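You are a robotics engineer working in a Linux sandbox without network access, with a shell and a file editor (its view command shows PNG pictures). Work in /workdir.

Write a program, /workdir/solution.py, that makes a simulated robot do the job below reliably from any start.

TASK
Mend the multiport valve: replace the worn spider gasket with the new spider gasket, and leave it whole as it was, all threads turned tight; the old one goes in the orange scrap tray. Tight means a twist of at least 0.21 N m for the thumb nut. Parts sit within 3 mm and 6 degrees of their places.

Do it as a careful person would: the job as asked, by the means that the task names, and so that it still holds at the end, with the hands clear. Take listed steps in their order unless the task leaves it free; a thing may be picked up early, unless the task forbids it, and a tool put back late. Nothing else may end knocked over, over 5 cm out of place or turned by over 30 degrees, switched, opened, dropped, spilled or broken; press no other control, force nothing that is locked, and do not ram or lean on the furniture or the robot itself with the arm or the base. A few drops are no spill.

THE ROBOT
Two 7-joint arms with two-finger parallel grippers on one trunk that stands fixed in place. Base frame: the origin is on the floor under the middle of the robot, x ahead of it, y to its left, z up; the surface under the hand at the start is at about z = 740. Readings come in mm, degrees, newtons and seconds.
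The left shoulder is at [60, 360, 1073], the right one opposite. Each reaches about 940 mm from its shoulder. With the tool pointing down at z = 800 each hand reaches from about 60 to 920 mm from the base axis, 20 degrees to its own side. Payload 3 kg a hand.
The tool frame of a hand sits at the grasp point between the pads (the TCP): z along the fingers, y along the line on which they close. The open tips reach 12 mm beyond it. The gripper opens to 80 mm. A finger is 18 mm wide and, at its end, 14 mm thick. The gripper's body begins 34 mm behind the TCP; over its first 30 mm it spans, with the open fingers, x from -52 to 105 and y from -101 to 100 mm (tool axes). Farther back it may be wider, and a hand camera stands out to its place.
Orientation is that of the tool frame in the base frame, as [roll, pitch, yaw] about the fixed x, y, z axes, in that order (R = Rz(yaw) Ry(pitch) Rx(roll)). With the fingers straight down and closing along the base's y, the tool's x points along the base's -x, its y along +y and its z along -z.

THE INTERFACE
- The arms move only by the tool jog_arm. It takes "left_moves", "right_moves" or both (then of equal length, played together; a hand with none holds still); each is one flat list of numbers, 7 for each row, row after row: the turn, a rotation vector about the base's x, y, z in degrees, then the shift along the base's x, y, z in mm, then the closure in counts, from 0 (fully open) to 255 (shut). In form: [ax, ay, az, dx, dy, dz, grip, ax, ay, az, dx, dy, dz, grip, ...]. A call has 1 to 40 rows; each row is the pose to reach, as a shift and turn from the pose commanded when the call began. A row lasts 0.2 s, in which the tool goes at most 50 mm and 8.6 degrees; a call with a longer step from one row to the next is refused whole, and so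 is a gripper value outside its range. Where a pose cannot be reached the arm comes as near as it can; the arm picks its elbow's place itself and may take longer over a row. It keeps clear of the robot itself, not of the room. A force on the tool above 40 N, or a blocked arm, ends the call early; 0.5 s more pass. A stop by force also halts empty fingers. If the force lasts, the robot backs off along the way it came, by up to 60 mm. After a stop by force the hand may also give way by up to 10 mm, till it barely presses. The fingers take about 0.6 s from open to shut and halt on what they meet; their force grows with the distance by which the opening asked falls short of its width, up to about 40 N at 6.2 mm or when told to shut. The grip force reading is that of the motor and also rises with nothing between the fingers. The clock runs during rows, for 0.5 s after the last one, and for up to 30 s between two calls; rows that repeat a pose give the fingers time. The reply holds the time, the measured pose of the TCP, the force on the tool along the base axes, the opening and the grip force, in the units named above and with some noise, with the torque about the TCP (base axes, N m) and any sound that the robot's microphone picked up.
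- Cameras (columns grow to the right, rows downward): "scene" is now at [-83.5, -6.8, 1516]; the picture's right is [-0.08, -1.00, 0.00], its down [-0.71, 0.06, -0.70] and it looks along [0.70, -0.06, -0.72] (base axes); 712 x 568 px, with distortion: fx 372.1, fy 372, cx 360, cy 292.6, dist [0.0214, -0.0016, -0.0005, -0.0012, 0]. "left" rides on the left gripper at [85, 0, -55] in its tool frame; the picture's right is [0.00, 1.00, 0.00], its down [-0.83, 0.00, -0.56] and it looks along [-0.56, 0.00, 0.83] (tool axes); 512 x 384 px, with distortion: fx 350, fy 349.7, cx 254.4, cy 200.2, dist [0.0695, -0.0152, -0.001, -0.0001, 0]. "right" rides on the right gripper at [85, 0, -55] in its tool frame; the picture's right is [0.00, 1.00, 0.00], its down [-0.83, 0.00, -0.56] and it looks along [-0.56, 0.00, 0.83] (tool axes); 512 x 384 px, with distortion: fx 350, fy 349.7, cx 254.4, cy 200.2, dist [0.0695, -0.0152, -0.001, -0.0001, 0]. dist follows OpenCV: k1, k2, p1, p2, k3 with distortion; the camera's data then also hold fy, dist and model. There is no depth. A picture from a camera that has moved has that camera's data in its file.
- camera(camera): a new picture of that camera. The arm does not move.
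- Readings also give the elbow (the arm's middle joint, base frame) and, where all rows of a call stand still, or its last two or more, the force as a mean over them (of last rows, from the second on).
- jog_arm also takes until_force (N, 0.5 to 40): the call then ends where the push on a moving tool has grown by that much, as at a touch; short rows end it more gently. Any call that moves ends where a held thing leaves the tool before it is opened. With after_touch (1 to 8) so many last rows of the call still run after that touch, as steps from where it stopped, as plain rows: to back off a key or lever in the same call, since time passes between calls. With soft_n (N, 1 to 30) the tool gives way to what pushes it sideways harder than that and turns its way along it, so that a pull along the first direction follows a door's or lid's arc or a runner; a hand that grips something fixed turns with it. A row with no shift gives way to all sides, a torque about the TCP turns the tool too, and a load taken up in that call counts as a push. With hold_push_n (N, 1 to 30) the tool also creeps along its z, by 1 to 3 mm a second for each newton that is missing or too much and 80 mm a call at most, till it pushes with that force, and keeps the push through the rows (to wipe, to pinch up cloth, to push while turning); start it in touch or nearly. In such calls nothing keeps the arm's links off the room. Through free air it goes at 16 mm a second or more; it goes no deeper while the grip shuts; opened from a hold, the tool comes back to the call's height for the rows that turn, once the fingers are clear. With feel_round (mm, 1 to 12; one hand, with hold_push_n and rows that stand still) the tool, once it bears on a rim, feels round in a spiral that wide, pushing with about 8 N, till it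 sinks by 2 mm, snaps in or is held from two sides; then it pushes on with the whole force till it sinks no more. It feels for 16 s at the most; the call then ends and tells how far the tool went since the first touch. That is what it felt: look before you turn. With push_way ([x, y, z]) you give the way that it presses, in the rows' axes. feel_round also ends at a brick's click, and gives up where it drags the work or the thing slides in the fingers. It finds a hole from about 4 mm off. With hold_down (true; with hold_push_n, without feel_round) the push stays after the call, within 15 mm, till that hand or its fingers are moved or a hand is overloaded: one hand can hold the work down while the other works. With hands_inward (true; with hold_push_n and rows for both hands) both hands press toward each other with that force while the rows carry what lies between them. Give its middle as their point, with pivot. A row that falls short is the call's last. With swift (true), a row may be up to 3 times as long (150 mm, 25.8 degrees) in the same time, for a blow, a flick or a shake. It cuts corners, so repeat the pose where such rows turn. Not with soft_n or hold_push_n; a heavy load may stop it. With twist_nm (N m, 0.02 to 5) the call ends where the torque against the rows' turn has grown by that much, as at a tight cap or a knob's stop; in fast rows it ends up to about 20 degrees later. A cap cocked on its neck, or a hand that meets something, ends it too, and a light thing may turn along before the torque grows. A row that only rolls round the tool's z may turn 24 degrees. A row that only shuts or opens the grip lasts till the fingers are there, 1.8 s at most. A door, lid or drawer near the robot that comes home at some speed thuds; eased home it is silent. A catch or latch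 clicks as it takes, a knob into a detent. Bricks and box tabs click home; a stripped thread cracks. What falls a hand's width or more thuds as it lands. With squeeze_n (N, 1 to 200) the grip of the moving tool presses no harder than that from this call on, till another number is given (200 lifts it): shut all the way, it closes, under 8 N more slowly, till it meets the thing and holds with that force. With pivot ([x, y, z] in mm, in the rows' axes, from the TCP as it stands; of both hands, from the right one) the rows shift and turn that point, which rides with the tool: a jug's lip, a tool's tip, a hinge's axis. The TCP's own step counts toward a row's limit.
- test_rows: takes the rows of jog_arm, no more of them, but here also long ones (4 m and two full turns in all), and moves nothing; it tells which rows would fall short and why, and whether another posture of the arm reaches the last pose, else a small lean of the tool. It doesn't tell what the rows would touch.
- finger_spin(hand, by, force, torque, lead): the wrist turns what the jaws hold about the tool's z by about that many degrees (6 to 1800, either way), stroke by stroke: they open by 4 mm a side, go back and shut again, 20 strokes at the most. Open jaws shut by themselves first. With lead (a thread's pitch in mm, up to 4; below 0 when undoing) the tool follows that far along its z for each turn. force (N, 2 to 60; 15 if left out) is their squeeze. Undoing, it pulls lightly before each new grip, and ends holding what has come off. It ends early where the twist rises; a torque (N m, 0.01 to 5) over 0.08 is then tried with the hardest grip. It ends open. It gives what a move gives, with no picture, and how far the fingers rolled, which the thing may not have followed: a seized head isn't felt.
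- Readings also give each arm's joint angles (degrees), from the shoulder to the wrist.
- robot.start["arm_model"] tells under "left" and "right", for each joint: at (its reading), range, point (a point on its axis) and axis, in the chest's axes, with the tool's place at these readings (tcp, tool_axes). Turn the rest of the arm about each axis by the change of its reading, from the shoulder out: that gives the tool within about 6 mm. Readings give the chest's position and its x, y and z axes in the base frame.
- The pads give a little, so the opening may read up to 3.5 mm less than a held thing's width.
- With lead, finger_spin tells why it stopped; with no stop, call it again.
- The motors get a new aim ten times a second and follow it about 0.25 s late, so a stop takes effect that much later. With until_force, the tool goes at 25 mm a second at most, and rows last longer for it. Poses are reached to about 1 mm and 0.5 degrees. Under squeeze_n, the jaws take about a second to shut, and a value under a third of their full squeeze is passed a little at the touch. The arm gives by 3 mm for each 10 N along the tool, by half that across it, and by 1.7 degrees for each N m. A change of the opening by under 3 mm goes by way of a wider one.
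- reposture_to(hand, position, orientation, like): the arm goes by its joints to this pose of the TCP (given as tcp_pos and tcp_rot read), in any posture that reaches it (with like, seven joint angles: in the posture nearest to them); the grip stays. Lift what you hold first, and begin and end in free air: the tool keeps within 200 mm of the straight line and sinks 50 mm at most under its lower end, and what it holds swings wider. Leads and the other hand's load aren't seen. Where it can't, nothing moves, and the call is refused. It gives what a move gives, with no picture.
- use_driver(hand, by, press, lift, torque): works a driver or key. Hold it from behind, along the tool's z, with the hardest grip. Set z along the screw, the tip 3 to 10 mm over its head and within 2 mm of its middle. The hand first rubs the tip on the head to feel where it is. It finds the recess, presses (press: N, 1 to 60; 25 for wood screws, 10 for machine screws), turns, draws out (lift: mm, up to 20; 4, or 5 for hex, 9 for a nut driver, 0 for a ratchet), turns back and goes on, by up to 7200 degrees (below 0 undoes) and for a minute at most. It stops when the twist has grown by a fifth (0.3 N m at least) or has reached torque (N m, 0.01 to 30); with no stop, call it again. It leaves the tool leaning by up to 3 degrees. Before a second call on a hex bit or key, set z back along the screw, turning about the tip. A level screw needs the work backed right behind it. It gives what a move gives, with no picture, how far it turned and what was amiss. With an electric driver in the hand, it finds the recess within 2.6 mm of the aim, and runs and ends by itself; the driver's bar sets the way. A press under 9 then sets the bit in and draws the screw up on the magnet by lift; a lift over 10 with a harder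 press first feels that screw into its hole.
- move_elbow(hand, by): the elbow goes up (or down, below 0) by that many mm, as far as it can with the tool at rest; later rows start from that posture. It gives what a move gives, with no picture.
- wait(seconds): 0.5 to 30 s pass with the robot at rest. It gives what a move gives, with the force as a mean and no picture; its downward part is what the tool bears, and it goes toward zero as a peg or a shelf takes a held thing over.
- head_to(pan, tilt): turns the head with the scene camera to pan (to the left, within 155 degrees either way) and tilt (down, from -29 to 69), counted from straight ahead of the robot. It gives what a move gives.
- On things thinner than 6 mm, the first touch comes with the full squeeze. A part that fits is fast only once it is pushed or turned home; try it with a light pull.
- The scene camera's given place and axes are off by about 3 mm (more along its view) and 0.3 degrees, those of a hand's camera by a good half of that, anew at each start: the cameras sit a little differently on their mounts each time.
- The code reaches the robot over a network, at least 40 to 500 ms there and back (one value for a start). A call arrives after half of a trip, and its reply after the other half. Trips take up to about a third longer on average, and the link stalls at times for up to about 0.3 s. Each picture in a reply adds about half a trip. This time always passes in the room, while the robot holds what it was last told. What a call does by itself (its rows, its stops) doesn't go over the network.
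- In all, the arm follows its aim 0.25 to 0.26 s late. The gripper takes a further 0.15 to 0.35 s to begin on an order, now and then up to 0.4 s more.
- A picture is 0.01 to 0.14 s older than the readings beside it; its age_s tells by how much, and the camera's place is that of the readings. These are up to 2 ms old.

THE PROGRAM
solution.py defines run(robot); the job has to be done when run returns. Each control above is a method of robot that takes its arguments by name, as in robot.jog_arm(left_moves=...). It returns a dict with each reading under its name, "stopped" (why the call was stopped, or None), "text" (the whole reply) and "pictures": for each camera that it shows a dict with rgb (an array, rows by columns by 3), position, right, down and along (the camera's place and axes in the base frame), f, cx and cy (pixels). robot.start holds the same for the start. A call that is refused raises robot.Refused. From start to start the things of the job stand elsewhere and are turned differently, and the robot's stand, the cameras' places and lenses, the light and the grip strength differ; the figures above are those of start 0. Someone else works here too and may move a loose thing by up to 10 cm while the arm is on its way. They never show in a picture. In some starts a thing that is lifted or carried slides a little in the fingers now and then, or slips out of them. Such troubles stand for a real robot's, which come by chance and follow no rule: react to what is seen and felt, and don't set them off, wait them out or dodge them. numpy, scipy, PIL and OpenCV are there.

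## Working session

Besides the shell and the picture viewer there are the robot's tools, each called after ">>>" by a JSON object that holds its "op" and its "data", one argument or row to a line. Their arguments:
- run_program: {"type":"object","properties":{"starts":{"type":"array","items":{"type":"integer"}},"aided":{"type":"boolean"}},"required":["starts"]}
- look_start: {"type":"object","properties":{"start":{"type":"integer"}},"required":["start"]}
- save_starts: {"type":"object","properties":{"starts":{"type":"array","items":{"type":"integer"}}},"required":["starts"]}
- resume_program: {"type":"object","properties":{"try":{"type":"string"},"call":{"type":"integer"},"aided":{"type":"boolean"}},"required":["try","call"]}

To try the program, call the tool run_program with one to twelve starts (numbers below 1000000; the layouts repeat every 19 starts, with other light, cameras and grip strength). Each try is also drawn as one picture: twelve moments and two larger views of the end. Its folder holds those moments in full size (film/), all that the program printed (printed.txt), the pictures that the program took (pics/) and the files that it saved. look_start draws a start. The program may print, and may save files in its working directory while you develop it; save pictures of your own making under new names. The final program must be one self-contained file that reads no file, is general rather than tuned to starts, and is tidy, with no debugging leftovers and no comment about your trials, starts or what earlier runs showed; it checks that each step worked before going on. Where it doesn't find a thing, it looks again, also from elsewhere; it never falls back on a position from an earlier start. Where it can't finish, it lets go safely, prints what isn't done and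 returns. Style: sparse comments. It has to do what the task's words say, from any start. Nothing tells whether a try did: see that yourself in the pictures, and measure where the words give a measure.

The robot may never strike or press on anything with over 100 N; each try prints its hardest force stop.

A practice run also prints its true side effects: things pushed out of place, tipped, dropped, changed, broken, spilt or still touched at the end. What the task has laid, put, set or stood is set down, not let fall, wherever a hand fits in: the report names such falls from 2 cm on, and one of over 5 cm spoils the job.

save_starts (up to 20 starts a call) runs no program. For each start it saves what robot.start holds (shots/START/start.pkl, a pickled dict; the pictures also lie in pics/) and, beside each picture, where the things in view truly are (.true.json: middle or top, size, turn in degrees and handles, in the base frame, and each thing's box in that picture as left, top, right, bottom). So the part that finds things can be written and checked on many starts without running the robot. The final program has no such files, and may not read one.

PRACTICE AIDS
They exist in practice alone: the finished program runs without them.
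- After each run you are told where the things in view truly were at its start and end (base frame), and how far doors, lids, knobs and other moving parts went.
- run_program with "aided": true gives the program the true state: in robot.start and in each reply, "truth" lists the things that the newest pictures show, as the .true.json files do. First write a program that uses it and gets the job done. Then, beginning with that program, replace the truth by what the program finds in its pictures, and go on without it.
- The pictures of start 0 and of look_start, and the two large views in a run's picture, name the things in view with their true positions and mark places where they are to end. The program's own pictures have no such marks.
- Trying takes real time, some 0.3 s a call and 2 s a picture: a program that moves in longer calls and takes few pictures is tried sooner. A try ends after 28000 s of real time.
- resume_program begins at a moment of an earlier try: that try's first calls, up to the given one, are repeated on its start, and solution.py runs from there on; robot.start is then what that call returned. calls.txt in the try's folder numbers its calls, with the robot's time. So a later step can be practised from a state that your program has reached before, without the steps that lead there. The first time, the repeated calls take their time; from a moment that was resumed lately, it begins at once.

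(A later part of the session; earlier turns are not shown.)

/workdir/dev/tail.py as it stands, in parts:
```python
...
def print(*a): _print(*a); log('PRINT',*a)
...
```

View /workdir/runs/048_start781/film.png

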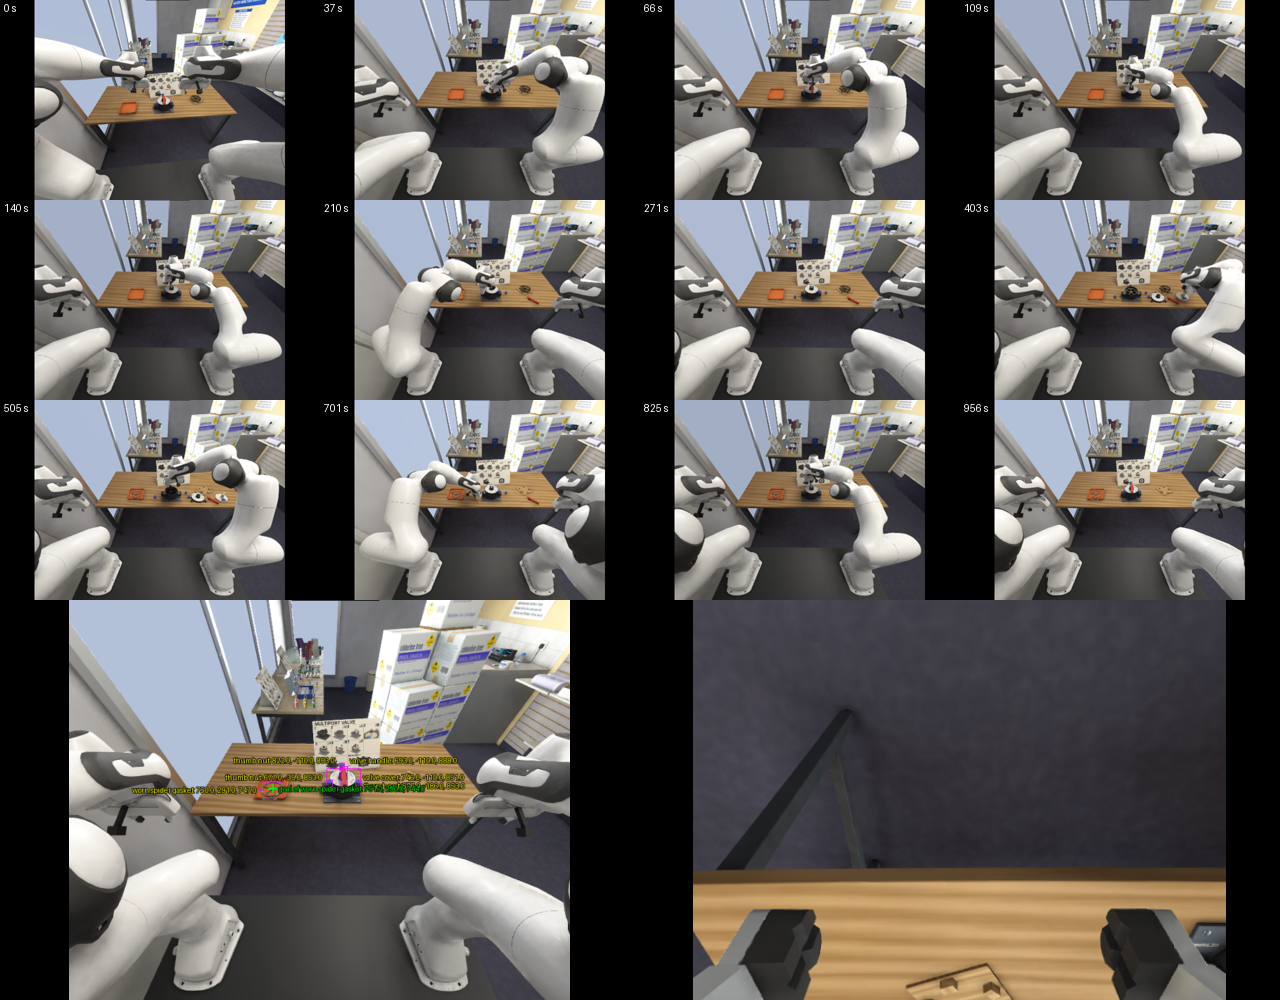

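```bash
cd /workdir; cat runs/048_start781/printed.txt; python3 - <<'E'
for s in ('781','776'):
    L=[l.split() for l in open(f'runs/048_start{s}/calls.txt')]
    t=0;out=[]
    for l in L:
        out.append(f"{l[0]}:{float(l[1])-t:.1f}{'' if l[3]=='jog_arm' else l[3][0].upper()}"+(' '.join(l[4:]))); t=float(l[1])
    print(s,' '.join(out))
E
sed -n 1335,1402p solution.py
```

```text
781 1:3.4 2:2.6 3:1.1H 4:0.1C 5:6.2 6:0.0C 7:2.6 8:0.1C 9:7.8 10:0.0C 11:3.4 12:0.1C 13:3.4 14:0.1C 15:3.3 16:3.0 17:0.8 18:4.8 19:4.4 20:0.1C 21:2.0 22:0.1C 23:2.2 24:0.1C 25:5.3 26:3.4 27:0.1C 28:5.1 29:1.0 30:1.0 31:2.4 32:1.3 33:1.6 34:7.6 35:0.1C 36:2.9 37:1.3 38:1.4 39:5.6 40:2.2 41:1.4 42:6.6 43:7.3 44:7.6 45:7.6 46:7.7 47:7.4 48:7.8 49:7.2 50:4.0 51:1.4 52:1.1 53:5.5 54:0.0C 55:3.0 56:1.6 57:1.4 58:4.8 59:5.6 60:1.0 61:0.9 62:2.4 63:1.4 64:6.4 65:7.4 66:7.6 67:7.5 68:7.6 69:7.4 70:7.6 71:7.6 72:3.5 73:1.4 74:1.2 75:5.9 76:0.1C 77:3.0 78:1.3 79:1.4 80:5.3 81:4.6 82:0.9 83:1.0 84:2.6 85:1.4 86:6.4 87:7.5 88:7.4 89:7.6 90:7.6 91:8.3 92:7.4 93:7.8 94:4.5 95:1.4 96:1.3 97:5.3 98:0.0C 99:2.8 100:1.4 101:1.4 102:4.4 103:2.2 104:1.9 105:3.0 106:6.0 107:0.1C 108:2.9 109:1.5 110:1.2 111:5.6 112:1.0 113:2.6 114:1.5 115:1.9 116:7.9 117:0.1C 118:2.9 119:1.3 120:1.4 121:4.6 122:3.2 123:0.1C 124:4.6 125:1.0 126:1.0 127:1.5 128:1.4 129:2.2 130:6.8 131:0.1C 132:2.9 133:1.3 134:1.2 135:3.4 136:0.0C 137:1.8 138:0.1C 139:3.3 140:3.4 141:0.1C 142:3.0 143:0.1C 144:1.0 145:1.0 146:1.6 147:1.4 148:1.3 149:4.7 150:0.0C 151:3.4 152:1.6 153:1.0 154:2.8 155:5.7 156:1.1 157:1.6 158:1.2 159:0.1C 160:8.4 161:0.0C 162:10.8 163:0.1C 164:4.0 165:0.0C 166:5.9 167:0.1C 168:1.0 169:1.0 170:2.6 171:1.5 172:1.4 173:7.6 174:0.1C 175:1.7 176:2.2 177:3.4 178:1.2 179:1.4 180:1.4 181:0.1C 182:5.6 183:0.1C 184:3.3 185:0.0C 186:1.1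 187:1.0 188:2.1 189:1.9 190:1.4 191:6.0 192:0.1C 193:1.8 194:0.9 195:1.0 196:6.5 197:1.4 198:1.2 199:0.1C 200:3.6 201:0.2C 202:3.8 203:0.1C 204:1.0 205:2.2 206:1.3 207:1.4 208:5.9 209:0.0C 210:1.7 211:1.9 212:1.7 213:1.0 214:3.4 215:3.3 216:4.9 217:3.2 218:5.2 219:3.3 220:4.7 221:3.2 222:4.6 223:3.2 224:4.9 225:3.2 226:4.8 227:5.6 228:4.9 229:2.5 230:2.8 231:1.3 232:1.4 233:1.4 234:2.1 235:1.4 236:1.4 237:2.1 238:1.4 239:0.0C 240:4.5 241:3.8 242:0.1C 243:2.9 244:0.1C 245:1.0 246:1.0 247:2.3 248:1.4 249:1.4 250:5.8 251:0.1C 252:1.9 253:1.0 254:1.7 255:4.9 256:1.9 257:0.9 258:3.2 259:3.3 260:4.8 261:3.3 262:4.9 263:3.4 264:4.8 265:3.2 266:4.7 267:3.2 268:5.1 269:3.1 270:5.0 271:5.6 272:5.0 273:2.5 274:2.8 275:1.5 276:1.4 277:1.5 278:1.4 279:1.3 280:1.9 281:1.4 282:0.1C 283:5.2 284:3.4 285:0.1C 286:3.6 287:0.0C 288:1.0 289:1.0 290:2.4 291:1.4 292:1.3 293:5.5 294:0.0C 295:1.9 296:1.0 297:1.2 298:3.7 299:0.7 300:5.2 301:1.2 302:0.8 303:3.6 304:3.2 305:5.0 306:3.1 307:5.0 308:3.2 309:4.7 310:3.2 311:4.8 312:3.2 313:4.9 314:3.2 315:4.8 316:5.7 317:5.0 318:2.5 319:2.5 320:1.4 321:1.7 322:1.4 323:0.0C 324:5.1 325:0.1C 326:4.4 327:0.1C 328:1.0 329:1.0 330:2.2 331:1.9 332:1.3 333:7.4 334:0.1C 335:1.9 336:1.0 337:1.0 338:1.6 339:3.8 340:1.3 341:1.3 342:1.4 343:0.1C 344:1.4 345:1.2 346:4.6
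776 1:3.3 2:2.9 3:1.3H 4:0.2C 5:6.2 6:0.3C 7:2.7 8:0.2C 9:8.0 10:0.2C 11:3.7 12:0.2C 13:3.6 14:0.2C 15:3.5 16:3.1 17:1.0 18:4.8 19:4.6 20:0.2C 21:2.2 22:0.2C 23:2.3 24:0.2C 25:5.5 26:3.1 27:0.3C 28:5.2 29:1.1 30:1.1 31:2.5 32:2.1 33:1.7 34:7.2 35:0.2C 36:3.0 37:1.5 38:1.3 39:5.0 40:2.5 41:1.5 42:6.1 43:8.0 44:7.5 45:7.6 46:7.8 47:7.9 48:8.0 49:7.5 50:3.9 51:1.5 52:1.3 53:5.8 54:0.2C 55:3.1 56:1.5 57:1.5 58:4.9 59:5.6 60:1.2 61:2.6 62:1.5 63:6.7 64:7.6 65:7.6 66:7.7 67:7.7 68:7.5 69:7.7 70:8.1 71:3.7 72:1.5 73:1.3 74:6.0 75:0.2C 76:3.1 77:1.5 78:1.5 79:5.3 80:4.9 81:1.1 82:2.3 83:1.6 84:6.5 85:7.7 86:7.9 87:7.9 88:7.7 89:8.1 90:7.8 91:7.7 92:3.5 93:1.5 94:1.3 95:5.6 96:0.2C 97:3.2 98:1.5 99:1.5 100:4.7 101:1.1 102:2.3 103:2.0 104:3.1 105:8.2 106:0.2C 107:3.2 108:1.5 109:1.3 110:5.9 111:1.2 112:2.7 113:1.5 114:1.9 115:5.4 116:0.2C 117:3.1 118:1.3 119:1.5 120:5.4 121:3.3 122:0.2C 123:5.3 124:1.1 125:1.1 126:1.7 127:1.6 128:2.3 129:2.3 130:1.5 131:1.3 132:8.4 133:0.2C 134:11.3 135:0.2C 136:2.4 137:0.2C 138:2.5 139:0.2C 140:2.7 141:0.2C 142:3.8 143:0.2C 144:4.9 145:1.1 146:1.1 147:1.7 148:1.6 149:2.3 150:6.9 151:0.3C 152:3.0 153:1.9 154:1.3 155:3.5 156:0.2C 157:2.0 158:0.2C 159:3.6 160:3.1 161:0.3C 162:3.2 163:0.1C 164:1.3 165:1.1 166:1.7 167:1.6 168:1.4 169:3.8 170:0.2C 171:3.6 172:1.7 173:1.1 174:4.4 175:1.5 176:1.3 177:0.2C 178:8.6 179:0.2C 180:11.1 181:0.2C 182:2.7 183:0.2C 184:6.0 185:0.2C 186:1.3 187:1.1 188:2.7 189:1.5 190:1.6 191:5.3 192:0.2C 193:2.0 194:1.1 195:4.1 196:1.5 197:1.5 198:0.2C 199:5.7 200:0.2C 201:4.1 202:0.2C 203:1.2 204:2.2 205:2.2 206:1.5 207:8.7 208:0.9 209:0.3C 210:2.1 211:1.2 212:1.1 213:6.7 214:1.5 215:1.4 216:0.3C 217:3.6 218:0.2C 219:4.1 220:0.2C 221:1.2 222:1.1 223:2.6 224:1.5 225:1.5 226:5.8 227:0.3C 228:2.2 229:1.1 230:1.1 231:2.2 232:1.9 233:1.0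 234:3.5 235:3.3 236:5.1 237:3.3 238:5.2 239:3.3 240:5.1 241:3.3 242:5.1 243:3.4 244:4.9 245:3.4 246:4.9 247:5.8 248:5.1 249:2.5 250:2.7 251:1.5 252:1.5 253:1.5 254:1.6 255:0.2C 256:4.8 257:4.1 258:0.2C 259:3.4 260:0.2C 261:1.2 262:2.5 263:1.5 264:1.6 265:6.0 266:0.2C 267:1.9 268:2.0 269:1.5 270:1.0 271:3.3 272:3.4 273:4.9 274:3.3 275:5.1 276:3.3 277:5.2 278:3.4 279:5.3 280:3.3 281:5.2 282:3.4 283:4.9 284:5.7 285:5.1 286:2.6 287:3.0 288:1.5 289:1.5 290:1.5 291:0.2C 292:5.7 293:3.6 294:0.2C 295:4.7 296:0.2C 297:1.3 298:2.3 299:1.5 300:1.5 301:6.2 302:0.2C 303:2.1 304:1.1 305:1.2 306:1.9 307:1.8 308:0.9 309:3.8 310:3.4 311:5.1 312:3.4 313:4.9 314:3.3 315:5.3 316:3.4 317:4.9 318:3.3 319:4.9 320:3.3 321:5.2 322:5.8 323:5.1 324:2.5 325:3.2 326:1.5 327:1.5 328:1.6 329:1.5 330:0.2C 331:4.8 332:0.3C 333:3.6 334:0.2C 335:1.3 336:2.3 337:2.2 338:1.5 339:7.0 340:0.2C 341:2.1 342:1.1 343:1.2 344:3.3 345:1.5 346:1.5 347:0.2C 348:1.5 349:1.3 350:4.7
        self.choose_grip(part)
        T = part.pose @ part.grip
        self.travel(arm, raised(T, part.top + 22 - T[2, 3]), part.jaws)
        if view:
            close = arm.snap()
            pose, share = fit([close], part.outline, part.pose, part.slack)
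            if share < 0.5 or apart(pose, part.pose) > 6:
                raise Mishap(f'the {part.name} is no longer where it was')
            part.pose, _ = fit([view, close], part.outline, pose, part.slack, reaches=(2.5, 2.5))
        self.descend(arm, part, part.pose @ part.grip, 2.5)

    def check_hold(self, arm, part, play=2.5, width=None):
        if abs(arm.opening - (width or part.width)) > play:
            raise Mishap(f'the fingers have missed the {part.name}')

    def lift(self, arm, part, height):
        start = arm.p
        arm.load, part.fitted, part.astray, part.balked = part, False, 1, []
        top = start + UP * height
        if not arm.rises(top, step=5, until_force=15) and not arm.rises(top, step=3, soft_n=2):
            arm.go(start, step=2, until_force=5)
            self.release(arm)
            raise Mishap(f'the {part.name} is stuck')

    def take(self, part):
        arm = part.arm
        arm.set_jaws(0)
        self.check_hold(arm, part)
        if isinstance(part, Nut) and part.fitted:
            self.unscrew(arm, part)
        self.lift(arm, part, part.entry + 8 if part.fitted else 20)

    def release(self, arm):
        part = arm.unload()
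        arm.set_jaws(arm.opening + part.jaws - part.width)

    def back_off(self, arm, part):
        arm.go(np.append(arm.p[:2], max(arm.p[2], part.top) + 22), step=10)

    def regard(self, arm):
        """Sees how the load sits in the fingers now."""
        part, view = arm.load, arm.snap()
        model, best, most = part.outline_held(), None, 0.25
        for x, z, tip in ((0, 0, 0), (5, 0, 0), (-5, 0, 0), (0, 6, 0), (0, -6, 0), (0, 14, 0), (0, 0, 7), (0, 0, -7)):
            start = view.tool @ nudge([x, 0, z, 0, tip, 0]) @ inv(part.grip)
            pose, share = fit([view], model, start, part.slide, view.tool, reaches=(20, 12, 7, 4, 2.5, 2.5))
            if share > most + 0.2:
                best, most = pose, share
        if best is not None:
            part.grip = inv(best) @ view.tool

    def hover(self, arm, goal, above, aside=0):
        """Brings the load over goal; gives the tool pose that has it there, level and true."""
        part = arm.load
        _, goal = self.stance(part, goal, part.grip)
        self.travel(arm, pose_at((0, aside * arm.sign, above)) @ goal @ part.grip)
        self.regard(arm)
        T = goal @ part.grip
        if aside:
            self.travel(arm, raised(T, above))
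        return T

    def set_down(self, arm, goal):
        part = arm.load
        p, yaw, lean = arm.aim(self.hover(arm, goal, 25))
        rows = arm.leg(arm.leg([], p + UP * 10, yaw, lean, step=5, turn=3), p - UP * 10, step=2)
        if arm.play(rows, until_force=3.5) or arm.p[2] > p[2] + 6:
            self.shun(part)
```

```bash
cd /workdir; python3 - <<'E'
import ast,re,collections
src=open('solution.py').read(); t=ast.parse(src)
defs=[]
for n in ast.walk(t):
    if isinstance(n,(ast.FunctionDef,ast.ClassDef)): defs.append(n.name)
    if isinstance(n,(ast.Import,ast.ImportFrom)): defs+= [a.asname or a.name for a in n.names]
    if isinstance(n,ast.Name) and isinstance(n.ctx,ast.Store): defs.append(n.id)
    if isinstance(n,ast.Attribute) and isinstance(n.ctx,ast.Store): defs.append(n.attr)
used=collections.Counter()
for n in ast.walk(t):
    if isinstance(n,ast.Name) and isinstance(n.ctx,ast.Load): used[n.id]+=1
    if isinstance(n,ast.Attribute) and isinstance(n.ctx,ast.Load): used[n.attr]+=1
print('unused:',sorted({d for d in defs if not used[d]}))
for f in ast.walk(t):
    if isinstance(f,ast.FunctionDef):
        st={n.id for n in ast.walk(f) if isinstance(n,ast.Name) and isinstance(n.ctx,ast.Store)}|{a.arg for a in f.args.args}
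        ld={n.id for n in ast.walk(f) if isinstance(n,ast.Name) and isinstance(n.ctx,ast.Load)}
        u=st-ld-{'_','self'}
        if u: print(f.name,f.lineno,u)
E
grep -n "print(\|open(\|imwrite\|truth\|save" solution.py; sed -n 1,680p solution.py
```

```text
unused: ['_']
outline 161 {'eye'}
outline_at 520 {'pose'}
outline_at 607 {'pose'}
1709:                print(f'Trouble: {trouble}.')
1730:        print(f"Stopped: {impasse}. Not done: {', '.join(undone)}.")
1734:        print('Not done: the hands are not clear.')
"""Replace the spider gasket of a multiport valve.

Lengths are in mm and angles in degrees. A pose is a 4 x 4 matrix. A part's frame has its origin
on its axis at its foot; the valve's frame lies on the table with x toward the FILTER mark.
"""
from itertools import islice, product

import cv2
import numpy as np
from scipy.interpolate import RegularGridInterpolator
from scipy.ndimage import map_coordinates, maximum_filter1d
from scipy.spatial import ConvexHull
from scipy.spatial.transform import Rotation

UP = np.array([0.0, 0.0, 1.0])


# ---------------------------------------------------------------- geometry

def polar(r, angle, z=0.0):
    a = np.radians(angle)
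    return np.array([r * np.cos(a), r * np.sin(a), z])


def wrap(angle, period=360.0):
    return (angle + period / 2) % period - period / 2


def pose_at(p, yaw=0.0):
    T = np.eye(4)
    T[:3, :3] = Rotation.from_euler('z', yaw, degrees=True).as_matrix()
    T[:3, 3] = p
    return T


def tool_at(p, yaw=0.0, lean=0.0):
    """Fingers down, closing across the heading yaw; lean tips them toward that heading."""
    T = pose_at(p)
    T[:3, :3] = Rotation.from_euler('ZY', [yaw, 180 - lean], degrees=True).as_matrix()
    return T


def nudge(v):
    T = pose_at(v[:3])
    T[:3, :3] = Rotation.from_rotvec(v[3:], degrees=True).as_matrix()
    return T


def inv(T):
    return np.linalg.inv(T)


def apply(T, P):
    return np.asarray(P, float) @ T[:3, :3].T + T[:3, 3]


def yaw_of(T):
    return np.degrees(np.arctan2(-T[0, 1], T[1, 1]))


def tilt_of(T):
    return np.degrees(np.arccos(np.clip(T[2, 2], -1, 1)))


def lean_of(tool):
    return np.degrees(np.arctan2(tool[:3, 2] @ polar(1, yaw_of(tool)), -tool[2, 2]))


def flat(v):
    return float(np.hypot(v[0], v[1]))


def unit(v):
    return v / np.linalg.norm(v, axis=-1, keepdims=True)


def apart(A, B):
    return flat(A[:3, 3] - B[:3, 3])


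def raised(T, height):
    return pose_at(UP * height) @ T


def levelled(T, z):
    return pose_at((*T[:2, 3], z), yaw_of(T))


def turned(T, angles):
    return [T @ pose_at(0, angle) for angle in angles]


def placed(posts, T):
    """Posts are upright cylinders (x, y, radius, top) that stand for a thing's bulk."""
    x, y, r, top = np.array(posts, float).reshape(-1, 4).T
    head, foot = apply(T, np.c_[x, y, top]), apply(T, np.c_[x, y, np.minimum(top, 0)])
    return np.c_[head[:, :2], r, np.maximum(head, foot)[:, 2] + r * flat(T[:3, 2])]


def beside(points, posts):
    return np.linalg.norm(points[:, None, :2] - posts[:, :2], axis=2) - posts[:, 2]


def clearance(points, posts):
    return np.maximum(beside(points, posts), points[:, None, 2] - posts[:, 3]).min(initial=1000)


# ---------------------------------------------------------------- outlines

class Wall:
    """An upright wall from z0 to z1 (None: that edge is left out); the cue is higher inside it."""

    def __init__(self, points, normals, z0, z1, cue):
        self.points, self.normals = (np.c_[np.asarray(v, float), np.zeros(len(v))] for v in (points, normals))
        self.along, self.z0, self.z1, self.cue = np.cross(UP, self.normals), z0, z1, cue

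    def outline(self, eye):
        """Points on its silhouette, with the way along it and the way out."""
        faces = ((eye[:2] - self.points[:, :2]) * self.normals[:, :2]).sum(1) > 0
        rows = []
        for z, outward in ((self.z0, -1), (self.z1, 1)):
            if z is not None:
                shown = faces != ((eye[2] - z) * outward > 0)
                rows.append(np.hstack([self.points + UP * z, self.along, self.normals + UP * outward / 20])[shown])
        return np.vstack(rows)


class Rod:
    """The two flanks of an upright cylinder."""

    def __init__(self, r, z0, z1, cue):
        self.r, self.z, self.cue = r, np.linspace(z0, z1, 10), cue

    def outline(self, eye):
        toward = np.degrees(np.arctan2(eye[1], eye[0]))
        aside = np.degrees(np.arccos(min(1.0, self.r / max(flat(eye), 1e-6))))
        N = np.repeat([polar(1, toward + s * aside) for s in (-1, 1)], len(self.z), 0)
        return np.hstack([N * self.r + np.outer(np.tile(self.z, 2), UP), np.tile(UP, (len(N), 1)), N])


class Under:
    """A shape that is partly hidden by a disc of radius r at height z."""

    def __init__(self, shape, r, z):
        self.shape, self.r, self.z, self.cue = shape, r, z, shape.cue

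    def outline(self, eye):
        rows = self.shape.outline(eye)
        P = rows[:, :3]
        through = P + (eye - P) * (self.z - P[:, 2:]) / np.maximum(eye[2] - P[:, 2:], 1e-3)
        return rows[np.linalg.norm(through[:, :2], axis=1) > self.r]


class Line:
    """A straight edge of a sheet."""

    def __init__(self, a, b, normal, cue):
        along = np.subtract(b, a) / np.linalg.norm(np.subtract(b, a))
        self.rows, self.cue = np.array([[*p, *along, *normal] for p in np.linspace(a, b, 40)]), cue

    def outline(self, eye):
        return self.rows


class Solid:
    """Convex pieces, each given by its corners; it may be seen from any side."""

    def __init__(self, pieces, cue, gap=2.0):
        self.pieces, self.cue, self.gap = [np.array(piece, float) for piece in pieces], cue, gap

    def outline(self, eye):
        across = np.cross(eye, (1, 0.1, 0))
        axes = unit(np.array([across, np.cross(across, eye), -eye]))

        def seen(P):
            q = (P - eye) @ axes.T
            return q / q[:, 2:]

        hulls, rows = [ConvexHull(seen(piece)[:, :2]) for piece in self.pieces], []
        for piece, hull in zip(self.pieces, hulls):
            ring = piece[[*hull.vertices, hull.vertices[0]]]
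            sides = np.diff(ring, axis=0)
            ends = np.r_[0, np.cumsum(np.linalg.norm(sides @ axes[:2].T, axis=1))]
            share, i = np.modf(np.interp(np.arange(0, ends[-1], self.gap), ends, range(len(ends))))
            P, along = ring[i.astype(int)] + share[:, None] * sides[i.astype(int)], unit(sides[i.astype(int)])
            rows.append(np.hstack([P, along, unit(np.cross(along, P - eye))]))
        rows = np.vstack(rows)
        return rows[np.all([(seen(rows[:, :3]) @ hull.equations.T).max(1) > -1e-6 for hull in hulls], 0)]


def arc(r, z0, z1, cue, centre=(0, 0, 0), span=(0, 360), inward=False, gap=3.0):
    count = max(2, int(np.radians(span[1] - span[0]) * r / gap))
    a = np.radians(span[0] + (np.arange(count) + 0.5) / count * (span[1] - span[0]))
    N = np.c_[np.cos(a), np.sin(a)]
    return Wall(N * r + centre[:2], -N if inward else N, z0, z1, cue)


def sides(corners, z0, z1, cue, turn=0.0, gap=3.0):
    """Straight walls through the corners, with the inside on their left."""
    corners = np.asarray(corners, float) @ pose_at(0, turn)[:2, :2].T
    points, normals = [], []
    for a, b in zip(corners, corners[1:]):
        length = flat(b - a)
        count = max(1, int(length / gap))
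        points += [a + (b - a) * (i + 0.5) / count for i in range(count)]
        normals += [np.array([b[1] - a[1], a[0] - b[0]]) / length] * count
    return Wall(points, normals, z0, z1, cue)


def bar(x0, x1, half, z0, z1, cue, turn=0.0, gap=3.0):
    return [sides([(x0, -half), (x1, -half)], z0, z1, cue, turn, gap),
            sides([(x1, half), (x0, half)], z0, z1, cue, turn, gap)]


def block(low, high, radii):
    """The corners of a box whose edges are rounded by radii along x, y and z."""
    ways = np.array(list(product((-1, -0.01, 0.01, 1), repeat=3)))
    return np.where(ways > 0, np.subtract(high, radii), np.add(low, radii)) + unit(ways * radii) * radii


def trace(model, pose, eye, project):
    """For each cue: the points of a model's outline, where they are projected to and the way out there."""
    eye = apply(inv(pose), eye)
    for cue in sorted({shape.cue for shape in model}):
        P, along, out = np.hsplit(np.vstack([shape.outline(eye) for shape in model if shape.cue == cue]), 3)
        uv, along, out = np.vsplit(project(apply(pose, np.vstack([P, P + along / 5, P + out / 5]))), 3)
        n = (along - uv)[:, ::-1] * (1, -1)
        n *= (np.sign(((out - uv) * n).sum(1)) / (np.linalg.norm(n, axis=1) + 1e-9))[:, None]
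        yield cue, P, uv, n


# ---------------------------------------------------------------- pictures

def camera_pose(picture):
    T = pose_at(picture['position'])
    u, _, vt = np.linalg.svd(np.array([picture[k] for k in ('right', 'down', 'along')], float).T)
    T[:3, :3] = u @ vt
    return T


class View:
    """A picture. mount is the correction to its camera's place, shared by that camera's pictures."""

    def __init__(self, picture, mount, tool=None, opening=80.0):
        self.rgb = cv2.GaussianBlur(np.asarray(picture['rgb'], np.float32), (0, 0), 0.7)
        self.given = camera_pose(picture)
        self.focal = np.array([picture['f'], picture.get('fy', picture['f'])], float)
        self.centre = np.array([picture['cx'], picture['cy']], float)
        self.dist = np.asarray(picture.get('dist', np.zeros(5)), float)
        self.mount, self.tool, self.cues = mount, tool, {}
        self.clear = np.zeros(self.rgb.shape[:2], np.uint8)
        self.clear[3:-3, 3:-3] = 1
        if tool is not None:
            for s in (-1, 1):
                finger = [(x, s * (opening / 2 + y), z) for x in (-10, 10)
                          for y, z in ((-1.5, 13), (15, 13), (15, -4), (-1.5, -30), (34, -30))]
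                hull = cv2.convexHull(self.project(apply(tool, finger)).round().astype(np.int32))
                cv2.fillConvexPoly(self.clear, hull, 0)

    @property
    def camera(self):
        return self.given @ nudge(self.mount)

    def project(self, P, camera=None):
        q = apply(inv(self.camera if camera is None else camera), P)
        x, y = np.clip(q[..., :2] / np.maximum(q[..., 2:], 1.0), -1.6, 1.6).T
        k1, k2, p1, p2, k3 = self.dist
        r2 = x * x + y * y
        k = 1 + r2 * (k1 + r2 * (k2 + r2 * k3))
        return np.stack([x * k + 2 * p1 * x * y + p2 * (r2 + 2 * x * x),
                         y * k + 2 * p2 * x * y + p1 * (r2 + 2 * y * y)]).T * self.focal + self.centre

    def cue(self, name):
        if name not in self.cues:
            r, g, b = np.moveaxis(self.rgb, 2, 0)
            total = r + g + b + 30
            self.cues[name] = {
                'red': lambda: (r - g) / total * 1.5,
                'blue': lambda: (b - np.maximum(r, g)) / total * 1.5,
                'azure': lambda: cv2.morphologyEx(self.cue('blue').clip(0.09), cv2.MORPH_OPEN, np.ones((5, 5))),
                'cool': lambda: (b - r) / total * 1.5,
                'warm': lambda: (r - b) / total * 1.5,
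                'pale': lambda: np.sqrt(b / 255),
                'light': lambda: np.log(total) / 2,
                'dim': lambda: -np.log(r + 10) / 2,
            }[name]()
        return self.cues[name]

    def sample(self, image, uv):
        return map_coordinates(image, [uv[..., 1], uv[..., 0]], order=1, mode='nearest')

    def sees(self, uv):
        return map_coordinates(self.clear, [uv[..., 1], uv[..., 0]], order=0, mode='constant') > 0

    def overhead(self, name, centre, half, cell):
        """The cue on the level plane through centre, and where it is seen; x runs along the rows."""
        ticks = np.arange(-int(half / cell), int(half / cell) + 1) * cell
        x, y = np.meshgrid(ticks, ticks)
        uv = self.project(np.c_[x.ravel(), y.ravel(), np.zeros(x.size)] + centre).reshape(x.shape + (2,))
        return self.sample(self.cue(name), uv).astype(np.float32), self.sees(uv)


def edges(view, model, pose, reach):
    """Model points, their normals in the picture and the edges found within reach pixels."""
    steps = np.arange(-reach - 1, reach + 1.01, 0.5)
    near = np.arange(-2.5, 2.51, 0.5)
    found = []
    for cue, P, uv, n in trace(model, pose, view.camera[:3, 3], view.project):
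        seen = view.sees(uv + 3 * n) & view.sees(uv - 3 * n)
        P, uv, n, each = P[seen], uv[seen], n[seen], np.arange(seen.sum())
        line = uv[:, None] + steps[:, None] * n[:, None]
        profile = view.sample(view.cue(cue), line)
        drop = (profile[:, :-4] - profile[:, 4:]) * view.sees(line[:, 2:-2])
        i = np.argmax(drop * (1 - 0.5 * (steps[2:-2] / reach) ** 2), 1)
        strength = ((drop[each, i] - 0.025) / 0.04).clip(0, 1)
        # The cue picks the edge; the plain colour step places it without bias.
        line = line[each, i + 2][:, None] + near[:, None] * n[:, None]
        colour = np.dstack([view.sample(view.rgb[..., k], line) for k in range(3)])
        level = (colour * (colour[:, :1] - colour[:, -1:])).sum(2)
        drop = level[:, :-2] - level[:, 2:]
        i = drop[:, 1:-1].argmax(1) + 1
        a, b, c = (drop[each, i + k] for k in (-1, 0, 1))
        rest = 0.25 * ((a - c) / np.minimum(a - 2 * b + c, -1e-6)).clip(-1, 1)
        found.append(np.c_[P, n, line[each, i + 1] + rest[:, None] * n, strength])
    return np.vstack(found)


def misses(view, pose, found):
    return ((view.project(apply(pose, found[:, :3])) - found[:, 5:7]) * found[:, 3:5]).sum(1)


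def agreement(view, model, pose):
    """The share of a model's outline that a view bears out; little of it may be out of sight."""
    found = edges(view, model, pose, 2.5)
    whole = sum(len(P) for _, P, _, _ in trace(model, pose, view.camera[:3, 3], view.project))
    return np.sum((np.abs(misses(view, pose, found)) < 1.3) & (found[:, 7] > 0.5)) / max(len(found), 0.8 * whole)


def fit(views, model, pose, slack, frame=None, mounts=(), reaches=(10, 6, 4, 2.5, 2.5)):
    """The pose that lays the model on the edges in the views, and the share of it that agrees.

    slack is the expected error along and about the axes of frame; mounts are refined as well.
    """
    frame = pose if frame is None else frame
    spread = np.concatenate([slack] + [[1.8, 1.8, 1.8, 0.18, 0.18, 0.18]] * len(mounts))
    x = np.concatenate([np.zeros(6)] + list(mounts))

    def moved(v):
        for i, mount in enumerate(mounts):
            mount[:] = v[6 * i + 6:6 * i + 12]
        return frame @ nudge(v[:6]) @ inv(frame) @ pose

    def errors(v):
        T = moved(v)
        return np.concatenate([misses(view, T, e) for view, e in zip(views, found)])

    for reach in reaches:
        found = [edges(view, model, moved(x), reach) for view in views]
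        strength = np.concatenate([e[:, 7] for e in found])
        if len(strength) < 12:
            return moved(x), 0.0
        r = errors(x)
        J = np.array([errors(x + 1e-3 * d) - r for d in np.eye(len(x))]).T / 1e-3
        step = np.zeros(len(x))
        for scale in np.geomspace(reach / 2, max(0.6, reach / 5), 8):
            w = strength / (1 + ((r + J @ step) / scale) ** 2) ** 2
            step = -np.linalg.solve(J.T @ (J * w[:, None]) + np.diag(spread ** -2.0), J.T @ (w * r) + x / spread ** 2)
        x = x + step
    return moved(x), float(np.mean((np.abs(errors(x)) < 1.3) & (strength > 0.5)))


def search(view, model, guesses, radius, cell=1.5, count=1):
    """Shifts the guesses, which lie at one place, on the level by up to radius; gives the best matches."""
    eye = view.camera[:3, 3]
    points = np.vstack([P for _, P, _, _ in trace(model, guesses[0], eye, view.project)])
    level = apply(guesses[0], points)[:, 2].mean()
    centre = np.array([*guesses[0][:2, 3], level])

    def on_level(P):
        return (eye + (P - eye) * ((level - eye[2]) / np.minimum(P[:, 2:] - eye[2], -1)) - centre)[:, :2] / cell

    size = int((np.linalg.norm(points[:, :2], axis=1).max() + 30) / cell)
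    slopes = {}
    for cue in {shape.cue for shape in model}:
        image, seen = view.overhead(cue, centre, (int(radius / cell) + size + 0.5) * cell, cell)
        image = cv2.GaussianBlur(image, (0, 0), 1.0)
        g = np.dstack([cv2.Sobel(image, cv2.CV_32F, 1, 0), cv2.Sobel(image, cv2.CV_32F, 0, 1)]) / 8
        g *= (cv2.erode(seen.astype(np.uint8), np.ones((3, 3))) / (np.linalg.norm(g, axis=2) + 0.03))[..., None]
        slopes[cue] = g.astype(np.float32)
    best, which = -1.0, 0
    for k, guess in enumerate(guesses):
        score, total = 0, 0
        for cue, _, at, n in trace(model, guess, eye, on_level):
            stamp = np.zeros((2 * size + 1, 2 * size + 1, 2), np.float32)
            np.add.at(stamp, tuple((at.round().astype(int) + size).clip(0, 2 * size).T[::-1]), -n)
            score, total = score + cv2.matchTemplate(slopes[cue], stamp, cv2.TM_CCORR), total + len(n)
        best, which = np.maximum(best, score / total), np.where(score / total > best, k, which)
    matches = []
    for _ in range(count):
        j, i = np.unravel_index(best.argmax(), best.shape)
        shift = (np.array([i, j]) - best.shape[0] // 2) * cell
        matches.append((pose_at([*shift, 0]) @ guesses[which[j, i]], float(best[j, i])))
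        cv2.circle(best, (int(i), int(j)), int(20 / cell), -1, -1)
    return matches


# ---------------------------------------------------------------- the parts' shapes

NUT_ANGLES = (0, 125, -125)
STUD_CIRCLE = 92.0
NUT_TOP = 130.0

VALVE = [arc(69.3, 109.6, 109.6, 'pale')]
VALVE += [arc(14.3, 116.7, 129.8, 'blue', polar(STUD_CIRCLE, a), gap=2) for a in NUT_ANGLES]

HANDLE = (bar(-100, -16, 10.3, 7.5, 21.2, 'red') + bar(-8, 8, 13.9, 1, 23.8, 'red', gap=2)
          + [sides([(-103.6, 6), (-103.6, -6)], 2, 21.2, 'red', gap=1.5),
             sides([(14, -7.3), (31.8, 0), (14, 7.3)], 13.2, 23.8, 'red', gap=2)]
          + [arc(6, 1, 23.8, 'red', (7.9, s * 7.9), sorted((s * 20, s * 90)), gap=2) for s in (-1, 1)])
HANDLE_WHOLE = [Solid([block((-13.8, -13.8, 0.2), (13.8, 13.8, 23.8), (5.8, 5.8, 0)),
                       block((-104, -10.3, 4.3), (-10, 10.3, 23), 3), block((-104, -10.3, 0), (-88.3, 10.3, 19), 3),
                       [(x, y, z) for x, y in ((12, -7.4), (31.3, 0), (12, 7.4)) for z in (12.3, 23.8)]], 'red')]
HANDLE_HELD = (bar(-70, -16, 10.1, 7.5, 21.2, 'red', gap=1.5)
               + [sides([(-12.8, -6), (-12.8, 6)], 23, 23, 'pale', gap=0.6)])

NUT = [arc(14.3, 20.7, 33.8, 'blue', gap=1.5), Rod(14.6, 21.5, 33, 'blue')]
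NUT_WHOLE = [arc(14.3, 20.7, 33.8, 'azure', gap=1.5), Rod(14.6, 21.5, 33, 'azure')]
NUT_WHOLE += [Under(shank, 16, 20.7) for shank in (Rod(9, 0.5, 17, 'warm'), arc(8.8, 0, None, 'warm', gap=1.5))]
NUT_HELD = [arc(14.6, 20.7, None, 'blue', gap=1), Rod(9, 0.5, 11, 'warm'), arc(8.8, 0, None, 'warm', gap=0.7)]

EARS = [wall for a in NUT_ANGLES for wall in bar(77, 99, 13, 0, 8, 'cool', a, gap=1.5)]
EARS += [sides([(104, -8), (104, 8)], 0, 8, 'cool', a, gap=1.5) for a in NUT_ANGLES]
COVER = EARS + [arc(69.3, 21.6, 21.6, 'pale')]
COVER_OVERTURNED = EARS + [arc(71.8, 0, 21, 'cool', span=span) for span in ((16, 109), (141, 219), (251, 344))]
COVER_HELD = COVER + [sides([(-52.2, 19.8), (-56.3, 19.8)], 21.6, 21.6, 'blue', gap=0.3),
                      sides([(-56.3, -20.2), (-52.2, -20.2)], 21.6, 21.6, 'blue', gap=0.3)]

ROTOR = [arc(62.9, None, 11.8, 'pale', gap=2), arc(55.5, 14.4, 22.6, 'blue', span=(157, 203), gap=1.5),
         sides([(-47.4, -22.8), (-25.6, -11.9), (-25.6, 11.9), (-47.4, 22.8)], 14.4, 22.6, 'blue', gap=1.5)]


def spider(z0, z1, cue):
    walls = [arc(62.3, z0, z1, cue)]
    for a in range(0, 360, 72):
        walls += bar(16, 52, 3.2, z0, z1, cue, a)
        walls += [arc(55.1, z0, z1, cue, span=(a + 7, a + 65), inward=True),
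                  arc(12.9, z0, z1, cue, span=(a + 20, a + 52))]
    return walls


GASKET, GASKET_FACE, GASKET_HELD = spider(1, 7.1, 'cool'), spider(7.1, 7.1, 'light'), spider(1, 7.1, 'dim')

TRAY = [sides([(87, -72), (87, 72)], 2, 25, 'red', a, gap=5) for a in range(0, 360, 90)]

LEAFLET = [Line((0, -210, 2), (0, 210, 2), (-1, 0, 0), 'pale')]
LEAFLET += [Line((0, 210 * s, 2), (45, 210 * s, 125), (0, s, 0), 'pale') for s in (-1, 1)]

BODY_POSTS = [(0, 0, 66, 56)] + [(*polar(69.5, a)[:2], 5, 88) for a in range(0, 360, 9)]
BODY_POSTS += [(x, y, 42, 6) for x in (-67, 0, 67) for y in (-67, 0, 67)]
BODY_POSTS += [(*polar(90, a)[:2], 29, 64) for a in (-90, 0, 90)]
BODY_POSTS += [(*polar(STUD_CIRCLE, a)[:2], r, top) for a in NUT_ANGLES for r, top in ((16, 88), (5, 109))]
BOARD_POSTS = [(0, 0, 100, -14)] + [(*polar(58, a)[:2], 14, 0) for a in range(36, 360, 72)]
LEAFLET_POSTS = [(20 * k + 20, y, 25, 54 * k + 54) for k in range(5) for y in range(-210, 211, 30)]


# ---------------------------------------------------------------- the loose things

class Thing:
    """Something that can be seen, and that someone may move."""
    symmetry = 360
    slack = (4, 4, 0.5, 0.3, 0.3, 4)
    sure = 0.6

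    def __init__(self, name):
        self.name, self.pose, self.fitted = name, None, False


class Tray(Thing):
    outline, symmetry, sure, floor = TRAY, 90, 0.4, 4
    posts = [(x, y, 12, 25) for x in range(-84, 85, 21) for y in range(-84, 85, 21) if 84 in (abs(x), abs(y))]
    posts += [(0, 0, 95, floor)]


class Part(Thing):
    """A part of the valve.

    grips are (place, yaw) on it; jaws is the opening to come with, width the one that it reads.
    level is the height of its seat, entry how far over that it first meets the valve.
    leeway is how far across, too high, tilted and turned it may lie at a place.
    slide is how it may shift in the fingers, in the tool's axes.
    tilts are those that it may have after a fall; askew is how far off its axis a hand may hold it,
    twists and shoves how far the closing fingers may move it, hook how far below a grip they draw it.
    plain is the share of its outline that must show; aside is how far from the valve it is looked at in the hand.
    astray counts the failures at it; balked are the tool poses that have not got hold of it.
    """
    leans, parked = (0, 12, 22), (0,)
    leeway, slide = (2.5, 2.5, 5, 4), (3, 0.4, 3, 0.2, 3, 0.5)
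    tilts, askew, twists, shoves, hook = (0, 25, 50), 45, (0, 12, -12), (0,), 0
    round_grip, run, turn_step, plain, aside = False, 0.0, 12, 0.45, 0

    def __init__(self, name):
        super().__init__(name)
        self.arm = self.seat = self.goal = self.grip = None
        self.astray, self.balked = 0, []
        self.size, self.radius = sum(r * r for _, _, r, _ in self.posts), self.posts[0][2]
        self.hull = np.array([polar(r, a) + (x, y, z) for x, y, r, top in self.posts
                              for a in range(0, 360, 30) for z in (0, top)])

    @property
    def top(self):
        return apply(self.pose, self.hull)[:, 2].max()

    def middle(self, pose):
        return apply(pose, self.hull.mean(0))

    def clearance(self, points):
        points = apply(inv(self.pose), points)
        return clearance(points[points[:, 2] > -3], np.array(self.posts))

    def outline_at(self, pose):
        return self.outline

    def outline_held(self):
        return self.outline

    def lies_at(self, goal):
        miss = inv(goal) @ self.pose
        errors = (flat(miss[:3, 3]), max(miss[2, 3], -miss[2, 3] - self.run), tilt_of(miss),
                  abs(wrap(yaw_of(miss), self.symmetry)))
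        return bool(np.all(np.less(errors, self.leeway)))

    def attitudes(self):
        """How it may lie after a fall, in groups of equal tilt."""
        for tilt in self.tilts:
            headings = np.linspace(0, 360, max(1, round(18 * np.sin(np.radians(tilt)))), endpoint=False)
            turns = np.arange(-self.symmetry / 2, self.symmetry / 2, self.turn_step)
            turns = yaw_of(self.pose) + turns[np.abs(turns) < (40 if tilt else 181)]
            yield [T for a in headings for T in turned(nudge([0, 0, 0, *polar(tilt, a)]), turns)]

    def rolls(self):
        """The strokes that tip it toward upright: a shift, and the tool poses and openings to begin it with."""
        return []

    def pinches(self):
        """The grips in which it can swing over to upright, each with the way toward its middle."""
        return []

    def drags(self):
        """The strokes that draw it along, with the shut fingers or with one of the open ones."""
        spots = {tuple(np.round(grip[:2, 3], -1)): apply(self.pose, grip[:3, 3]) for grip in self.holds()}
        hands = [(tool_at(0, yaw, lean) @ pose_at((0, 47 * side, -12)), 80 * abs(side))
                 for yaw, lean, side in product(range(0, 360, 12), range(-44, 34, 11), (0, -1, 1))]
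        for spot, heading in product(spots.values(), range(0, 360, 20)):
            tips = [spot - polar(back, heading, self.hook) for back in (self.width / 2 + 17, self.width / 3)]
            yield polar(55, heading), ((pose_at(p) @ T, jaws) for p, (T, jaws) in product(tips, hands))

    def holds(self):
        """Every grip that can hold it."""
        turns = range(0, 360, 30 if self.round_grip else 180)
        return [T @ tool_at(self.grips[0][0], self.grips[0][1] + turn, lean)
                for T in turned(np.eye(4), range(0, 360, 360 if self.round_grip else self.symmetry))
                for turn in turns for lean in range(-self.askew, self.askew + 1, 9)]


class Handle(Part):
    outline, parked, plain, leeway = HANDLE, (0, 45, -45, 90, -90), 0.6, (2.5, 2.5, 6, 4)
    posts = [(x, 0, 14, 24) for x in range(-92, 21, 16)]
    grips, jaws, width = [((0, 0, 14.5), 0)], 45, 25.4
    level, entry = 137.2, 14

    def outline_at(self, pose):
        return HANDLE if tilt_of(pose) < 20 else HANDLE_WHOLE

    def outline_held(self):
        return HANDLE_HELD

    def attitudes(self):
        for roll, slope in product(range(0, 360, 90), (0, -25, 25, -50, 50)):
            lying = nudge([0, 0, 0, 0, slope, 0]) @ nudge([0, 0, 0, roll, 0, 0])
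            yield [pose_at(0, yaw) @ lying for yaw in range(0, 360, self.turn_step)]

    def rolls(self):
        along, _, up = self.pose[:3, :3].T
        if tilt_of(self.pose) > 60 and abs(along[2]) < 0.25:
            for heading, yaw in product(np.degrees(np.arctan2(along[1], along[0])) + (-90, 90), repeat=2):
                for aside, length in ((14, 23), (15.5, 21), (16.5, 19)) if polar(1, heading) @ up < 0.5 else ():
                    edge = apply(self.pose, UP * 12) + polar(aside, heading, 17)
                    yield polar(length, heading), [(tool_at(edge, yaw), 0)]

    def holds(self):
        rolled = [nudge([x, 0, 12, roll, 0, 0]) for x, roll in product((0, -35, -70), range(0, 360, 90))]
        return [T @ raised(grip, -12) for T, grip in product(rolled, super().holds())]


class Nut(Part):
    """Its seat is on the end of the stud; turned is how far it is screwed down from there."""
    outline, symmetry, leans = NUT, 30, (0, -30)
    slack, slide = (4, 4, 0.3, 0.01, 0.01, 0.01), (3, 0.4, 3, 0.2, 3, 0.01)
    leeway, tilts, askew = (3.5, 3.5, 15, 16), (0, 82, 45, 180), 180
    twists, shoves = range(-40, 41, 10), (0, 13, -13, 22, -22)
    posts = [(0, 0, 15, 34)]
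    grips, jaws, width, round_grip = [((0, 0, 24), 0)], 41, 28.6, True
    level, entry = 103.0, 6
    pitch, run, thread, turn_step = 1.25, 7.0, 2200, 30
    turned = thread

    def outline_at(self, pose):
        return NUT_WHOLE

    def outline_held(self):
        return NUT_HELD if lean_of(self.grip) > -15 else NUT_HELD[:1]

    def holds(self):
        by_the_ends = [nudge([0, 0, 17, roll, 0, 0]) for roll in (-90, 90)]
        return super().holds() + [T @ grip for T in turned(np.eye(4), range(0, 360, 10)) for grip in by_the_ends]


class Cover(Part):
    """ear is the width of an ear, span the distance from there to the opposite edge."""
    outline, slide = COVER, (3, 0.4, 3, 0.2, 3, 3)
    posts = [(0, 0, 73, 22), (0, 0, 22, 47)] + [(*polar(90, a)[:2], 17, 8) for a in NUT_ANGLES]
    grips, jaws, width, round_grip = [((0, 0, 41), 0)], 62, 43.5, True
    level, entry = 88.0, 48
    ear, span = 26, 164

    def outline_at(self, pose):
        return COVER if tilt_of(pose) < 90 else COVER_OVERTURNED

    def outline_held(self):
        return COVER_HELD

    def attitudes(self):
        yield from super().attitudes()
        for turns in np.split(np.arange(0, 360, 6), 3):
            yield turned(tool_at(0), turns)

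    def pinches(self):
        for angle, way in product(NUT_ANGLES, (-1, 1)) if tilt_of(self.pose) > 90 else ():
            yield tool_at(polar(STUD_CIRCLE, angle, 4), angle + 90 + 90 * way), way


class Rotor(Part):
    outline = ROTOR
    posts = [(0, 0, 62, 21), (0, 0, 14, 38), (0, 0, 9, 84)]
    grips, jaws, width, round_grip = [((0, 0, 69), 90), ((0, 0, 69), -90)], 34, 16.7, True
    level, entry = 67.0, 22


class Gasket(Part):
    outline, symmetry, slack, plain = GASKET, 72, (4, 4, 3, 3, 3, 4), 0.55
    posts = [(0, 0, 62, 7)]
    grips, jaws, width = [((32, 0, 12.5), 180)], 18, 6.0
    level, entry, aside, hook = 60.0, 28, 170, 12

    def outline_at(self, pose):
        return GASKET_FACE if pose[2, 3] > self.seat[2, 3] - 25 else GASKET

    def outline_held(self):
        return GASKET_HELD


def fit_freely(views, part, pose):
    """The part's pose, which may be tilted, and the least agreement among the views."""
    model, frame = part.outline_at(pose), pose_at(part.middle(pose))
    pose, _ = fit(views, model, pose, (8, 8, 12, 10, 10, 8), frame, reaches=(10 * len(views), 8, 5, 3, 2.5, 2.5))
    return pose, min(agreement(view, model, pose) for view in views)


def sightings(view, part, floor, top):
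    """The poses, tilted or not, in which a view may show a part near floor and under top."""
    for poses in part.attitudes():
        matches = []
        for level in np.arange(0, top - floor[2] + 14, 28) - apply(poses[0], part.hull)[:, 2].min():
            guesses = [pose_at(floor + UP * level) @ T for T in poses]
            matches += search(view, part.outline_at(guesses[0]), guesses, 200, 2.5, 4)
        matches.sort(key=lambda match: -match[1])
        yield from (fit_freely([view], part, guess) for guess, _ in matches[:12])


# ---------------------------------------------------------------- arms
```

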